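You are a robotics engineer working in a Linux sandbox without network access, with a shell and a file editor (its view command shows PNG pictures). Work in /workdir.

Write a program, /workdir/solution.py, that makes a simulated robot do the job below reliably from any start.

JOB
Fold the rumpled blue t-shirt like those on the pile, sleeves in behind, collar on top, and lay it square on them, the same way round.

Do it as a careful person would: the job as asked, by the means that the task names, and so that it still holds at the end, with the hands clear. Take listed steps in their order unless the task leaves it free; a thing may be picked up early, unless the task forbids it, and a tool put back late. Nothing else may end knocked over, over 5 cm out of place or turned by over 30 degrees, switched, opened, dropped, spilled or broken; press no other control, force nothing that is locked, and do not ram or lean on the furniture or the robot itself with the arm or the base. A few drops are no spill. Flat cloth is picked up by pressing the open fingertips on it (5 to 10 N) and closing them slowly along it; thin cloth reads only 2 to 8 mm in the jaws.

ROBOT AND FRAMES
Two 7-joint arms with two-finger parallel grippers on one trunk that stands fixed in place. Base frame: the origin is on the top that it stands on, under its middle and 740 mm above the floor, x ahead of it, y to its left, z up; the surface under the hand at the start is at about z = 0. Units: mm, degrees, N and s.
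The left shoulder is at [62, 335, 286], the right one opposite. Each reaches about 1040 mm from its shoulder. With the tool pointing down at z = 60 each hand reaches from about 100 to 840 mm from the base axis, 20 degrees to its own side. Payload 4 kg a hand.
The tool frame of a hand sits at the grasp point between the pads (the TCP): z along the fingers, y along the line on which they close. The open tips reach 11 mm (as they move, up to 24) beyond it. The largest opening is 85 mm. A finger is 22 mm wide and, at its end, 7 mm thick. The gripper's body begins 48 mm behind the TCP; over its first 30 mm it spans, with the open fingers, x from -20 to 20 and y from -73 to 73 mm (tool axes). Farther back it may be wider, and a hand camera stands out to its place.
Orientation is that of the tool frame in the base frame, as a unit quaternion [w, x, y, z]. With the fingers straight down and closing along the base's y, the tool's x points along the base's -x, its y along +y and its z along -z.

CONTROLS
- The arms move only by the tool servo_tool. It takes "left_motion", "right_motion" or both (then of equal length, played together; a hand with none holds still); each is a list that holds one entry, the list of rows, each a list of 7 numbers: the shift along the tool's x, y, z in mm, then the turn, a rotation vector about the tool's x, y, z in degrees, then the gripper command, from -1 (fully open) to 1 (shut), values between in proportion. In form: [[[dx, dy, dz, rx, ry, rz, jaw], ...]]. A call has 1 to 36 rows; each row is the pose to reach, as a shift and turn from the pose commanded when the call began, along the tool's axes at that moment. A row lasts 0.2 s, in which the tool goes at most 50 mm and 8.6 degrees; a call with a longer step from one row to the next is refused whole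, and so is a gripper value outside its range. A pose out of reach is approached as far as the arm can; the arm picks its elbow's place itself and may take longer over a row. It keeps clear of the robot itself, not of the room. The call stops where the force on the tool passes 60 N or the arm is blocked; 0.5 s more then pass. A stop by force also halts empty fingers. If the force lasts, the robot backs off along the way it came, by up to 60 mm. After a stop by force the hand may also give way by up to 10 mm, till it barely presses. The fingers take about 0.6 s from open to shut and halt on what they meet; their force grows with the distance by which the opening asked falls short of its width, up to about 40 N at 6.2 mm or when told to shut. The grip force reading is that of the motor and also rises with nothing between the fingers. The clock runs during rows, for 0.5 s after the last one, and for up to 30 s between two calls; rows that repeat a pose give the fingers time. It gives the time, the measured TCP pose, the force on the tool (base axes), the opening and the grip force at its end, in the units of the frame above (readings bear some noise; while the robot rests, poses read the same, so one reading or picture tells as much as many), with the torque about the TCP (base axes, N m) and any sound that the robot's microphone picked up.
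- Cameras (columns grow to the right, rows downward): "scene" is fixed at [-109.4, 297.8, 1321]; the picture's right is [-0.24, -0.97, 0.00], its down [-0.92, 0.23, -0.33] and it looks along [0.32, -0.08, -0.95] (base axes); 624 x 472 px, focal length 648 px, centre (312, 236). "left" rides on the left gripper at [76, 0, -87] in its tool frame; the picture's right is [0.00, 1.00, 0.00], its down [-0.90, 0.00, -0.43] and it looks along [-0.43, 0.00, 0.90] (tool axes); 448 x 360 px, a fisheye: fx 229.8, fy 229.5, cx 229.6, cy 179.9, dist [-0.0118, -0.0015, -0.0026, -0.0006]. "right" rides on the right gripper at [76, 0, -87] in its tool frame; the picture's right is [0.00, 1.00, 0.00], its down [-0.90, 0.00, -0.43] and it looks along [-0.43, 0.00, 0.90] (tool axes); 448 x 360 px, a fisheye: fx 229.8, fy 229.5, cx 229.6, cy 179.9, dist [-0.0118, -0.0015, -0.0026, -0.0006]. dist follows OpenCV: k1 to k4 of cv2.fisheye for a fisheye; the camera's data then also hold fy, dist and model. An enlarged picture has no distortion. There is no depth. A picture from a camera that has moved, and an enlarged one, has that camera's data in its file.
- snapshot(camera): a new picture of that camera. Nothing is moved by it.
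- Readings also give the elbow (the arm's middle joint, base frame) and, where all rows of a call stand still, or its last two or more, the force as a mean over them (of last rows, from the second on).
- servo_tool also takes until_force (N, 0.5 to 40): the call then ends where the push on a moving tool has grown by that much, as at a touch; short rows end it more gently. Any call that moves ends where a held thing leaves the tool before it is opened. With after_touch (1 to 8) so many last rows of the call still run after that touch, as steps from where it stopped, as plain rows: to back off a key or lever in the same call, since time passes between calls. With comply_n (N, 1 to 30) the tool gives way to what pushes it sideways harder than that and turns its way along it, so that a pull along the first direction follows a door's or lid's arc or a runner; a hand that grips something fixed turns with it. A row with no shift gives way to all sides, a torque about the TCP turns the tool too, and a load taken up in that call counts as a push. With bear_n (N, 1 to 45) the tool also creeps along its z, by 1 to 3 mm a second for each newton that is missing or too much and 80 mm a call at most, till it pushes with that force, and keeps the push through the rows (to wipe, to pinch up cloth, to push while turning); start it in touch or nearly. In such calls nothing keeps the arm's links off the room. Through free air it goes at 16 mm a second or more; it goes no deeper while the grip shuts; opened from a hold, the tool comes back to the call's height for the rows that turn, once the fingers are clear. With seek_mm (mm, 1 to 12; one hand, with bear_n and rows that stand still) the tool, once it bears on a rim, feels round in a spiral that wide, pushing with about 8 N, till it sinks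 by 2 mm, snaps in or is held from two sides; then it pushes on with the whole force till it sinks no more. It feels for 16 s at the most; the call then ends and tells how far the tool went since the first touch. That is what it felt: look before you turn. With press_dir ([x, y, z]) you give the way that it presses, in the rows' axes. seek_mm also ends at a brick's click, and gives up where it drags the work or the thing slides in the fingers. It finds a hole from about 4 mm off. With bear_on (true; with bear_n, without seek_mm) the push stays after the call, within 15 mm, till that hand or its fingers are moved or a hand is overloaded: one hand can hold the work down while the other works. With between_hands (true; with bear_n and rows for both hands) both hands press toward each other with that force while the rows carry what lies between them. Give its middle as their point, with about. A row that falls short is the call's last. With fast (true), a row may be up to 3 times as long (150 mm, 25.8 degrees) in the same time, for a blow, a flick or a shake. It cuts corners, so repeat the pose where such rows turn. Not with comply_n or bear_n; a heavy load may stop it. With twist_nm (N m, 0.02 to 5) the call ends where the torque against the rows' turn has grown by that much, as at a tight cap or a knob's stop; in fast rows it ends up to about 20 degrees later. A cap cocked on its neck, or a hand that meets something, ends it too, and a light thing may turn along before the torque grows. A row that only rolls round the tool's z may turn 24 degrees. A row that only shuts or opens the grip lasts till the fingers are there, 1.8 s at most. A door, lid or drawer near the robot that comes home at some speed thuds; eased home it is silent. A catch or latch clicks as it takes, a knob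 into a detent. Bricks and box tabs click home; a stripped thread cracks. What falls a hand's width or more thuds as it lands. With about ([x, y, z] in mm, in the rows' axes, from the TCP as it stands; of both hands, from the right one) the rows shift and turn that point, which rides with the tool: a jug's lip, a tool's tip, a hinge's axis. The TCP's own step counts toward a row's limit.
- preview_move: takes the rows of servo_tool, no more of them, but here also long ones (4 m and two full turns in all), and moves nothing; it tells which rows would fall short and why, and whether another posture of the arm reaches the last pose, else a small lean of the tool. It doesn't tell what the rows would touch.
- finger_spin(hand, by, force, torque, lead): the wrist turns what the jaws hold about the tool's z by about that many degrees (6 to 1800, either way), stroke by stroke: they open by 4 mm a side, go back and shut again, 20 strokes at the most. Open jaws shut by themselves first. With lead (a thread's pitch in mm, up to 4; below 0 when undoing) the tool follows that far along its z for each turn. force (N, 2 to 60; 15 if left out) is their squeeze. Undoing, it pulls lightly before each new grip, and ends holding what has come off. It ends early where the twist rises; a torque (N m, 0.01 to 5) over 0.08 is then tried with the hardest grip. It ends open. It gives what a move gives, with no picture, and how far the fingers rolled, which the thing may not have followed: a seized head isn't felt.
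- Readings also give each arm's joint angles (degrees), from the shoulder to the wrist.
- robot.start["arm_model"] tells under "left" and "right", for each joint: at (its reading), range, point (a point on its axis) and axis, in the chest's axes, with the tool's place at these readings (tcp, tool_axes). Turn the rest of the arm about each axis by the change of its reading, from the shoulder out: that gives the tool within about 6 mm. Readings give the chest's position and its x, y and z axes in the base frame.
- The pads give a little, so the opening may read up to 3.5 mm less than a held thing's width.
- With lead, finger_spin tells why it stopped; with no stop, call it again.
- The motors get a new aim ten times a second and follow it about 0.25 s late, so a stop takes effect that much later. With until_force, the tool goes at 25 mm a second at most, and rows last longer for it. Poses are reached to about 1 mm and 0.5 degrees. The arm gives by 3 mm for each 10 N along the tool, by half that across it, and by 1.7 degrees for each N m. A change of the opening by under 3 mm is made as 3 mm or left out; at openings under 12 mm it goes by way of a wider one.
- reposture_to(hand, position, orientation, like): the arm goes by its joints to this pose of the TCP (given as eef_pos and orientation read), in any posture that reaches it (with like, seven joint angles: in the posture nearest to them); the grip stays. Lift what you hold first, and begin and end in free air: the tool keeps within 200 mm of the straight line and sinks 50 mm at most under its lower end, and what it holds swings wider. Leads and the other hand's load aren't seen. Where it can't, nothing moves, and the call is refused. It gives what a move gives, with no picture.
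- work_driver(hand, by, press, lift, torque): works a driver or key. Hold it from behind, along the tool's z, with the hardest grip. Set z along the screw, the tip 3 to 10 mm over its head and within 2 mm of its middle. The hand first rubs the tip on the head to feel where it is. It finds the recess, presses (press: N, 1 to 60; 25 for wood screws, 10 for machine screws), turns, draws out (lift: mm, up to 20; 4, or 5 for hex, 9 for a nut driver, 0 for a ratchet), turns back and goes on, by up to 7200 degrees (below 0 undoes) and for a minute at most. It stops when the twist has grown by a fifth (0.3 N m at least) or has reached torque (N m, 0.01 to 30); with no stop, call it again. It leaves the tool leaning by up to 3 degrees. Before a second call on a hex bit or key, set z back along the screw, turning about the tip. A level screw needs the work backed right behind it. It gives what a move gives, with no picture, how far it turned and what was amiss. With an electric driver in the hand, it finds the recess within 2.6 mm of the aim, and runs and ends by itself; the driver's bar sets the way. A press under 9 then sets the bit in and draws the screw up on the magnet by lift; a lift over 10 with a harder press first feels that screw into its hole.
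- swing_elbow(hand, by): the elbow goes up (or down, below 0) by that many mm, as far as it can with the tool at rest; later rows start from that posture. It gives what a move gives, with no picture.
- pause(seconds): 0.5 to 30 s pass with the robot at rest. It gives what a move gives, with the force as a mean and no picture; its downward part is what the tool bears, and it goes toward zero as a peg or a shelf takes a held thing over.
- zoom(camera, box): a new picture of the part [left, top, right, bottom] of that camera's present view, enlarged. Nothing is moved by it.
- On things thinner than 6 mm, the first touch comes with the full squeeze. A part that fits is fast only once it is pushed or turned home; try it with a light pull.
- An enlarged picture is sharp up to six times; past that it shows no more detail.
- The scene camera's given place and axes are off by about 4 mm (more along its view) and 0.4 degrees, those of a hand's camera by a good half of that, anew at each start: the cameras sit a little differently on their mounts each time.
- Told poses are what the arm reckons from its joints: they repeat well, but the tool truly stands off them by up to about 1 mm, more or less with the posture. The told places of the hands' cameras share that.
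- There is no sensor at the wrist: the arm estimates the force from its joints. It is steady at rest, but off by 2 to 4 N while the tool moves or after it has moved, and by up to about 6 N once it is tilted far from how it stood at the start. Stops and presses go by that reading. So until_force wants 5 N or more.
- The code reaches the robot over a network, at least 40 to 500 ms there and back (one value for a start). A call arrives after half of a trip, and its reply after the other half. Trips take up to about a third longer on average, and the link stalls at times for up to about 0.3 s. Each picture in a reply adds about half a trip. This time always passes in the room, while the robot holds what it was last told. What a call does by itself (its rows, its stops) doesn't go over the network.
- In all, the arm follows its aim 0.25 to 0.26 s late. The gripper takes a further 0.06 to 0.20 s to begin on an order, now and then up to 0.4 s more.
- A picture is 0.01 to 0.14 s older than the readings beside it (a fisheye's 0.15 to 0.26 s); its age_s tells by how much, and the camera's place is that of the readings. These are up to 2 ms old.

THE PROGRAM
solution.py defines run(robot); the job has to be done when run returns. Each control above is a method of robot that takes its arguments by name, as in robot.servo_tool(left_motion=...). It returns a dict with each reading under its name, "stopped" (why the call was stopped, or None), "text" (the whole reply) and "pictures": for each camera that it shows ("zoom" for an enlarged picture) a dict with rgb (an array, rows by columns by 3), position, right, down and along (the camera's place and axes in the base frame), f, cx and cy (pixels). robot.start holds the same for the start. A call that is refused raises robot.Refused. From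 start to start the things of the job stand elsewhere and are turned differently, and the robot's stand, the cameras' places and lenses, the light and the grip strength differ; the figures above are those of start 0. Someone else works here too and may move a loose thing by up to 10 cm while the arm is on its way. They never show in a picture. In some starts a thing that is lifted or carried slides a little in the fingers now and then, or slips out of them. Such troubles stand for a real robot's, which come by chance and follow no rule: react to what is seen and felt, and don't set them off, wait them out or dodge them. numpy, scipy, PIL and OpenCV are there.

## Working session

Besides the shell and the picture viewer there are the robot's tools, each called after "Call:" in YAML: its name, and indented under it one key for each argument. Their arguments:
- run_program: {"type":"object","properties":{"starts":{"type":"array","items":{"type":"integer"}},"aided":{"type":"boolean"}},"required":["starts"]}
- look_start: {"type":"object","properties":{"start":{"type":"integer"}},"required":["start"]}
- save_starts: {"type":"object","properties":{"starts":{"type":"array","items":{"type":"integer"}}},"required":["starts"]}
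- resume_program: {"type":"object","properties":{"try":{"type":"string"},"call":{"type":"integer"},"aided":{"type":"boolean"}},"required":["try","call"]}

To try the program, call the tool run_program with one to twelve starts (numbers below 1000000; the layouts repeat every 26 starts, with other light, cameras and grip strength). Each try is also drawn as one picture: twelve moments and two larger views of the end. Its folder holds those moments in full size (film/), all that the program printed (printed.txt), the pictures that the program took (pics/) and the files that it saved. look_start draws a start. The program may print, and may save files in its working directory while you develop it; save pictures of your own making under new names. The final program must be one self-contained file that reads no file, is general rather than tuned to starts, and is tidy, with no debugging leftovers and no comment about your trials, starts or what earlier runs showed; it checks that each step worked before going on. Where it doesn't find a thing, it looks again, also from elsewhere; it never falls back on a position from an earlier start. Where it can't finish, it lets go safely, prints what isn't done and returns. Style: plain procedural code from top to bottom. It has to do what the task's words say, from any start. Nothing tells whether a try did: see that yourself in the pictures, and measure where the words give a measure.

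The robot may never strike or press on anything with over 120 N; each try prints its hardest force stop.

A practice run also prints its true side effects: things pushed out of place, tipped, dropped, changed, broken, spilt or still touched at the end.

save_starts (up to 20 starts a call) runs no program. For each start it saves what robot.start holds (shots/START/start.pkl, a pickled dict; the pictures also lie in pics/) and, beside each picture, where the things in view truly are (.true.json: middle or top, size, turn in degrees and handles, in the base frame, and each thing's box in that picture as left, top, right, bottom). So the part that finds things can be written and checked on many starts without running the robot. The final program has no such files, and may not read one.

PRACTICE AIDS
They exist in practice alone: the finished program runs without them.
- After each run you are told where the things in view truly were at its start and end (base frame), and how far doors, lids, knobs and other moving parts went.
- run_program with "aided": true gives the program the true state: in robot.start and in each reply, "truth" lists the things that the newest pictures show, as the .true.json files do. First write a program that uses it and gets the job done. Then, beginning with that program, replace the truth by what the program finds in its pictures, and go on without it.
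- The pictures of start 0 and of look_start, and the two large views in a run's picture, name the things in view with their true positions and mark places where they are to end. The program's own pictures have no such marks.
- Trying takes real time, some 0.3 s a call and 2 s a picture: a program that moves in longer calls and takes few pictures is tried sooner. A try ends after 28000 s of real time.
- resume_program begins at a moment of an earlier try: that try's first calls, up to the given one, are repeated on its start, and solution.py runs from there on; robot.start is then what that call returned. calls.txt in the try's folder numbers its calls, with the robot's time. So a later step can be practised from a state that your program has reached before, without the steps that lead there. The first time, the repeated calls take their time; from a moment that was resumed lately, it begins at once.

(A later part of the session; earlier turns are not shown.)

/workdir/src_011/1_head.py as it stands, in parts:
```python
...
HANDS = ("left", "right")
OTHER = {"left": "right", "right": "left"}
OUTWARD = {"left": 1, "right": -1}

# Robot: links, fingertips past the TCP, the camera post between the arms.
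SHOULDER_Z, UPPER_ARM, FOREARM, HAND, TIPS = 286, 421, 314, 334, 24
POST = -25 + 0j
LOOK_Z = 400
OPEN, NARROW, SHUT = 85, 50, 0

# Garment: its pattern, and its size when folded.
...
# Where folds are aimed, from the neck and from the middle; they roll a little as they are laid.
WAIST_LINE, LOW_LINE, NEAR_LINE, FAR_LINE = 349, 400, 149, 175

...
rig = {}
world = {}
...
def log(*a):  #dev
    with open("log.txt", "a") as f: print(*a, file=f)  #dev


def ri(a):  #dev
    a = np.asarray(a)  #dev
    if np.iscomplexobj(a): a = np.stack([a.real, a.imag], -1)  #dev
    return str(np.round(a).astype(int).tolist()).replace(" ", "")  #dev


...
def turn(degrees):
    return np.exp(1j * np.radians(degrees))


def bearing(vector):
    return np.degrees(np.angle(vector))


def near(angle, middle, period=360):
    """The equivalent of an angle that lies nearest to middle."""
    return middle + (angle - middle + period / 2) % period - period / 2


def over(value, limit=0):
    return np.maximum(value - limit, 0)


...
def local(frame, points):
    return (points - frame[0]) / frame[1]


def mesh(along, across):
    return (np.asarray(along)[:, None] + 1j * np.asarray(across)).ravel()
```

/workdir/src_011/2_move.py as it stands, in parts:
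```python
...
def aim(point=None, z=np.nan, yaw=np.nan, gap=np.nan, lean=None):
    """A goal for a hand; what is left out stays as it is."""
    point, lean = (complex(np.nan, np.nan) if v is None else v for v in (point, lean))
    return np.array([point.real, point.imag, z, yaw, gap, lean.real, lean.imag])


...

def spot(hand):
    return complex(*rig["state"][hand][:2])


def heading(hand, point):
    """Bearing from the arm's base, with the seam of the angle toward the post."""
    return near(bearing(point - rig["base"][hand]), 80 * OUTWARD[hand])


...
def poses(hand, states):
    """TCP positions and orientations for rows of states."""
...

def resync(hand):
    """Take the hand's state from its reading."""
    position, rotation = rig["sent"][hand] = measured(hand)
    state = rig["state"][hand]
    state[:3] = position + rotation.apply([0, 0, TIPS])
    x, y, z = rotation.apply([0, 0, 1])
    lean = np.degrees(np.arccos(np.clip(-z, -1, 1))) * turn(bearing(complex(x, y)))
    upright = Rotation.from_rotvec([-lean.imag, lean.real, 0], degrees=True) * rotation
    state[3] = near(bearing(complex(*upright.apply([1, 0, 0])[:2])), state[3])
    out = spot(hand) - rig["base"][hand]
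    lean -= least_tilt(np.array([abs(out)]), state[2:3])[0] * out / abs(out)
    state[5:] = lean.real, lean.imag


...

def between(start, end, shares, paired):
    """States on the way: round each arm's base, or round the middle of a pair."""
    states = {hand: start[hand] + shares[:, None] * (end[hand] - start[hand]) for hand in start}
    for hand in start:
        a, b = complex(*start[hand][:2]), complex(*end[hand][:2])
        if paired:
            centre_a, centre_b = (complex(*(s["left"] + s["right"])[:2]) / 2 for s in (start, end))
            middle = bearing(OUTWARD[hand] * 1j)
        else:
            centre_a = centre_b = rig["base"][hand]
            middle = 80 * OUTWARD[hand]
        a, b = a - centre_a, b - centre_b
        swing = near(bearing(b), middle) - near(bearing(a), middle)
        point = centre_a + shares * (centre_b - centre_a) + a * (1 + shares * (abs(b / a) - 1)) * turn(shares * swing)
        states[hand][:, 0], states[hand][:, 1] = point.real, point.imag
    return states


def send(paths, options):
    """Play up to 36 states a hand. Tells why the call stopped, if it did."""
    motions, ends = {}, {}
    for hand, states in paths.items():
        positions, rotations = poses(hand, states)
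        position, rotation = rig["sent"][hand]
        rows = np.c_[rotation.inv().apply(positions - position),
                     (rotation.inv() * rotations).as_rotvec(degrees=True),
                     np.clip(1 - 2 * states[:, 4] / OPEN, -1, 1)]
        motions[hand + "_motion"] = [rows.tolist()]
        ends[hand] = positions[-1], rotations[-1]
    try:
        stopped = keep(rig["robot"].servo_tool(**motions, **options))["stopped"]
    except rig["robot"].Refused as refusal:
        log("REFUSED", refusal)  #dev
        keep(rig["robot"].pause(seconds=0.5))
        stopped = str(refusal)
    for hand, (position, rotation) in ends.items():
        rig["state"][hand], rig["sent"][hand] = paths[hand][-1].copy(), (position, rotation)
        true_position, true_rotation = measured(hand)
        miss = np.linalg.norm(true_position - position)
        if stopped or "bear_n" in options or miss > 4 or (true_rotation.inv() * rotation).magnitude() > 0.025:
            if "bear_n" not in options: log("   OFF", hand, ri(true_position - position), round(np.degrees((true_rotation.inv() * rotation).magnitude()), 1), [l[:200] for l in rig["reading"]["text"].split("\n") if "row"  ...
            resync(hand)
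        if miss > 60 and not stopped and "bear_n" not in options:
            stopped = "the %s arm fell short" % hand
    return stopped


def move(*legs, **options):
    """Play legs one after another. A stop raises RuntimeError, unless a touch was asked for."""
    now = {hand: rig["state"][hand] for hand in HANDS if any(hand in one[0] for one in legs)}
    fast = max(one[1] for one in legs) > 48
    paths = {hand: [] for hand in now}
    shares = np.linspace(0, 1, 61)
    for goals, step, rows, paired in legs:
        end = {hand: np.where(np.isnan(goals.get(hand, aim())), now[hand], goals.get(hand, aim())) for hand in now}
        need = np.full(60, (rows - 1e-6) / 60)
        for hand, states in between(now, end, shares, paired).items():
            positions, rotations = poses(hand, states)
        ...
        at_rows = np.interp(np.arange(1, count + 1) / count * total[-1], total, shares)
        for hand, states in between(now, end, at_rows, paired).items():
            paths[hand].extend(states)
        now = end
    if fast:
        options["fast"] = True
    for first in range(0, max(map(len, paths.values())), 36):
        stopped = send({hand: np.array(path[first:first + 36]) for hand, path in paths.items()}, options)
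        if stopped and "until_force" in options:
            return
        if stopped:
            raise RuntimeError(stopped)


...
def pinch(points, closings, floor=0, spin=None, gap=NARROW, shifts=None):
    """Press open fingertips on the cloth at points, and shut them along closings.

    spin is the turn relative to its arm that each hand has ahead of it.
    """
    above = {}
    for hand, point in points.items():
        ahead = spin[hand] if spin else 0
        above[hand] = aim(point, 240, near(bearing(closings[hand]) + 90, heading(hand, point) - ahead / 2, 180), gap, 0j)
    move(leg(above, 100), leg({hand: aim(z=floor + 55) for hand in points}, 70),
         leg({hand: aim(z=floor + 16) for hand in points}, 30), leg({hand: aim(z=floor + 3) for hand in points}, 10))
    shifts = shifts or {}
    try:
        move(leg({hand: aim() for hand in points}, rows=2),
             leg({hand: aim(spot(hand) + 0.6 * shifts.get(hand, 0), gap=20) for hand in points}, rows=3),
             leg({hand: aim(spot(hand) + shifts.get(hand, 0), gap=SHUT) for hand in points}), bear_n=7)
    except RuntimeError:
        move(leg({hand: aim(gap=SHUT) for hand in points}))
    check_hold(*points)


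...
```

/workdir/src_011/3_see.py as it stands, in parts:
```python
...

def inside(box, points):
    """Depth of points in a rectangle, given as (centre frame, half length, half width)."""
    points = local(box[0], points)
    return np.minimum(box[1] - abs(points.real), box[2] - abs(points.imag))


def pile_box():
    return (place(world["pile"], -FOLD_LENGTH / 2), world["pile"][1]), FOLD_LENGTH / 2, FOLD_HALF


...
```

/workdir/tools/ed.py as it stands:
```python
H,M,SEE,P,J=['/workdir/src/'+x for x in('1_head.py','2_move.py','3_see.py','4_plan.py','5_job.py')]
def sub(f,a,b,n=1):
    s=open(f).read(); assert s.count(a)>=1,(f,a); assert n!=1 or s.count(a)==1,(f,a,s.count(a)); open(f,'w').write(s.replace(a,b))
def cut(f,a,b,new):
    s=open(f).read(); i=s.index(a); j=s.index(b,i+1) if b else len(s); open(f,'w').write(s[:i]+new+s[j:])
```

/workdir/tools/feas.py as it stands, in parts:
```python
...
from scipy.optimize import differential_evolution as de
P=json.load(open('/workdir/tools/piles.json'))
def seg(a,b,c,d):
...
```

```bash
cd /workdir; cat > /tmp/p1.py <<'EOF'
import sys; sys.path[:0]=['/workdir/tools']
from ed import *
sub(H,'''# Robot: links, fingertips past the TCP, the camera post between the arms.
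SHOULDER_Z, UPPER_ARM, FOREARM, HAND, TIPS = 286, 421, 314, 334, 24
POST = -25 + 0j
LOOK_Z = 400
OPEN, NARROW, SHUT = 85, 50, 0
''','''# Robot: links, fingertips past the TCP, and the camera mast that leans back between the arms.
SHOULDER_Z, UPPER_ARM, FOREARM, HAND, TIPS = 286, 421, 314, 334, 24
POST = -50 + 0j
MAST = np.r_[np.linspace([25, 0, 0], [-265, 0, 1100], 23), np.linspace([45, 0, 110], [-110, 0, 110], 4)]
LOOK_Z = 400
OPEN, NARROW, SHUT = 85, 50, 0

# The neighbouring bench: its height over the table, and the distance that hands keep from it.
BENCH_Z, BENCH_GAP = 160, 80
''')
sub(H,"WAIST_LINE, LOW_LINE, NEAR_LINE, FAR_LINE = 349, 400, 149, 175","WAIST_LINE, NEAR_LINE, FAR_LINE = 349, 149, 172")
sub(H,'''def mesh(along, across):
    return (np.asarray(along)[:, None] + 1j * np.asarray(across)).ravel()
''','''def mesh(along, across):
    return (np.asarray(along)[:, None] + 1j * np.asarray(across)).ravel()


def unit(vector):
    return vector / (abs(vector) + 1e-9)


def inside(box, points):
    """Depth of points in a rectangle, given as (centre frame, half length, half width)."""
    points = local(box[0], points)
    return np.minimum(box[1] - abs(points.real), box[2] - abs(points.imag))
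''')
cut(SEE,"def inside(box, points):","def pile_box","")

cut(M,"def spot(hand):","def heading",'''def spots(states=None):
    return {hand: complex(*state[:2]) for hand, state in (states or rig["state"]).items()}


def spot(hand):
    return spots()[hand]


def swing(points, goals):
    """How far the line between the hands turns when they go from points to goals."""
    return near(bearing(goals["left"] - goals["right"]), 90) - near(bearing(points["left"] - points["right"]), 90)


''')
cut(M,"def between(start","def send(",'''def between(start, end, paired):
    """States on the way, about 10 mm apart: round each arm's base, or round the middle of a pair."""
    shares = np.linspace(0, 1, 6 + int(max(np.linalg.norm(end[hand][:3] - start[hand][:3]) for hand in start) / 10))
    states = {hand: start[hand] + shares[:, None] * (end[hand] - start[hand]) for hand in start}
    for hand in start:
        if paired:
            centre_a, centre_b = sum(spots(start).values()) / 2, sum(spots(end).values()) / 2
            middle = 90 * OUTWARD[hand]
        else:
            centre_a = centre_b = rig["base"][hand]
            middle = 80 * OUTWARD[hand]
        a, b = spots(start)[hand] - centre_a, spots(end)[hand] - centre_b
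        by = near(bearing(b), middle) - near(bearing(a), middle)
        point = centre_a + shares * (centre_b - centre_a) + a * (1 + shares * (abs(b / a) - 1)) * turn(shares * by)
        states[hand][:, 0], states[hand][:, 1] = point.real, point.imag
    return states


def squeeze(points, others, distance):
    """For rows of points: the cost of coming within a distance of other points."""
    gaps = np.linalg.norm(points[:, :, None] - others, axis=-1).min(axis=(1, 2))
    return over(distance, gaps) ** 2 / 15


def posture(hand, states):
    """Points along an arm for rows of states, and the cost of each for the joints and for what stands fixed."""
    positions, rotations = poses(hand, states)
    base, axis = rig["base"][hand], rotations.apply([0, 0, 1])
    wrist = positions - (HAND - TIPS) * axis
    out = wrist[:, 0] + 1j * wrist[:, 1] - base
    aside = out / unit(states[:, 0] + 1j * states[:, 1] - base)
    line = np.copysign(abs(out), aside.real) + 1j * (wrist[:, 2] - SHOULDER_Z)
    span = abs(line)
    upper = UPPER_ARM * unit(line) * np.exp(1j * np.arccos(np.clip((span ** 2 + UPPER_ARM ** 2 - FOREARM ** 2) / (2 * span * UPPER_ARM), -1, 1)))
    elbow = base + upper.real * unit(out) * np.sign(aside.real)
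    elbow = np.c_[elbow.real, elbow.imag, SHOULDER_Z + upper.imag]
    fore = (wrist - elbow) / np.linalg.norm(wrist - elbow, axis=1, keepdims=True)
    points = np.stack([*np.linspace([[base.real, base.imag, SHOULDER_Z]], elbow, 5)[2:], *np.linspace(elbow, wrist, 5)[1:],
                       *np.linspace(wrist, positions - 85 * axis, 4)[1:]], axis=1)
    bend = np.degrees(np.arccos(np.clip((fore * axis).sum(1), -1, 1)))
    roll = rotations.inv().apply(-fore) @ [1, 1j, 0]
    cost = 3 * (over(span, 724) + over(265, span)) + 6 * over(bend, 107) + 6 * abs(roll) * over(abs(bearing(-roll)), 155)
    cost += over(130, abs(out)) * abs(unit(aside).imag) + 3 * over(100, points[:, -1, 2])
    points = np.concatenate([points, (positions + rotations.apply([55, 0, -87]))[:, None]], axis=1)
    columns = np.concatenate([np.linspace([b.real, b.imag, 0], [b.real, b.imag, SHOULDER_Z], 6) for b in rig["base"].values()])
    by_bench = np.minimum(inside(world["bench"], points @ [1, 1j, 0]), BENCH_Z - points[..., 2]).max(1)
    return points, cost + squeeze(points, MAST, 100) + squeeze(points, columns, 120) + over(by_bench, -65) ** 2 / 5


def steer(states):
    """Lean and turn a pair of hands, step by step, so that the arms keep clear. Tells the worst cost on the way."""
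    nudges = np.zeros((75, 7))
    nudges[:, [3, 5, 6]] = np.stack(np.meshgrid([0, -5, 5], [0, -2, 2, -4, 4], [0, -2, 2, -4, 4]), -1).reshape(-1, 3)
    arms = {hand: posture(hand, states[hand][:1])[0][0] for hand in HANDS}
    changes = {hand: np.zeros_like(states[hand]) for hand in HANDS}
    worst = 0
    for i in range(1, len(states["left"])):
        for hand in HANDS:
            change = changes[hand][i - 1] + nudges
            options = states[hand][i] + change
            points, cost = posture(hand, options)
            cost += squeeze(points, arms[OTHER[hand]], 130)
            best = np.argmin(cost + 0.3 * np.hypot(options[:, 5], options[:, 6]) + 0.5 * abs(change[:, 3]))
            changes[hand][i], arms[hand], worst = change[best], points[best], max(worst, cost[best])
    for hand in HANDS:
        states[hand][1:] += ndimage.gaussian_filter1d(changes[hand], 1.5, axis=0, mode="nearest")[1:]
    return worst


def rows_of(now, legs):
    """The state of each hand in every row of legs that begin at now, and the worst cost of steering."""
    fast = max(one[1] for one in legs) > 48
    paths, worst = {hand: [] for hand in now}, 0
    for goals, step, rows, paired in legs:
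        end = {hand: np.where(np.isnan(goals.get(hand, aim())), now[hand], goals.get(hand, aim())) for hand in now}
        for hand in HANDS * paired:
            end[hand][3] += swing(spots(now), spots(end)) * np.isnan(goals[hand][3])
        states = between(now, end, paired)
        worst = max(worst, steer(states) if paired else 0)
        need = 0
        for hand, way in states.items():
            positions, rotations = poses(hand, way)
            shift = np.maximum(np.linalg.norm(np.diff(way[:, :3], axis=0), axis=1) / step,
                               np.linalg.norm(np.diff(positions, axis=0), axis=1) / (130 if fast else 46))
            twist = np.degrees((rotations[:-1].inv() * rotations[1:]).magnitude()) / (14 if fast else 7)
            need = np.maximum(np.maximum(need, (rows - 1e-6) / len(shift)), np.maximum(shift, twist))
        total = np.r_[0, np.cumsum(need)]
        at_rows = np.linspace(0, total[-1], int(np.ceil(total[-1])) + 1)[1:]
        for hand, way in states.items():
            paths[hand].extend(np.transpose([np.interp(at_rows, total, column) for column in way.T]))
        now = {hand: way[-1] for hand, way in states.items()}
    return {hand: np.array(path) for hand, path in paths.items()}, worst


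''')
sub(M,'''            resync(hand)
        if miss > 60''','''            resync(hand)
        if stopped:
            opening = rig["reading"][hand + "_opening"]
            rig["state"][hand][4] = SHUT if opening < 18 else opening
        if miss > 60''')
cut(M,'''    now = {hand: rig["state"][hand] for hand in HANDS if any''',"        if stopped and \"until_force\"",'''    paths, worst = rows_of({hand: rig["state"][hand] for hand in HANDS if any(hand in one[0] for one in legs)}, legs)
    if worst > 5: log("   steered %.0f" % worst, [ri(p[np.argmax(np.hypot(*p[:, 5:].T)), 5:]) for p in paths.values()])  #dev
    if max(one[1] for one in legs) > 48:
        options["fast"] = True
    for first in range(0, max(map(len, paths.values())), 36):
        stopped = send({hand: path[first:first + 36] for hand, path in paths.items()}, options)
''')
sub(M,'''        ahead = spin[hand] if spin else 0
        above[hand] = aim(point, 240, near(bearing(closings[hand]) + 90, heading(hand, point) - ahead / 2, 180), gap, 0j)
''','''        ahead, across = np.clip(spin[hand] / 2, -75, 75) if spin else 0, 1j * closings[hand]
        off_bench = across * (world["bench"][0][1] / across).real * np.clip(0.45 * (inside(world["bench"], point) + 135), 0, 24)
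        above[hand] = aim(point, 240, near(bearing(across), heading(hand, point) - ahead, 180), gap, off_bench)
''')
sub(M,"for hand in points}), bear_n=7)","for hand in points}), bear_n=7)")
EOF
python3 /tmp/p1.py; grep -n "final" runs/011_start{2,10,17}/log.txt; grep -n "side fold\|lengths" runs/011_start{2,10,17}/log.txt
```

```text
runs/011_start2/log.txt:125:final ('[-19,14]', np.float64(1.3))
runs/011_start10/log.txt:119:final ('[-13,6]', np.float64(-1.6))
runs/011_start17/log.txt:120:final ('[-9,0]', np.float64(1.0))
runs/011_start2/log.txt:104:lengths 358 skew -0.8 [241,238]
runs/011_start2/log.txt:108:side fold [308,-19]@114.4 -1 left cost 97 [[484,-46],[583,-264]] to [216,127]@-165.7 [[273,295],[505,354]]
runs/011_start10/log.txt:101:lengths 352 skew 0.6 [245,242]
runs/011_start10/log.txt:105:side fold [325,-17]@113.5 -1 left cost 50 [[493,-29],[594,-261]] to [211,153]@-171.7 [[266,312],[517,348]]
runs/011_start17/log.txt:98:lengths 364 skew -1.4 [231,246]
runs/011_start17/log.txt:102:side fold [300,-15]@115.9 -1 left cost 59 [[476,-37],[584,-258]] to [193,146]@-169.0 [[260,311],[501,357]]
```

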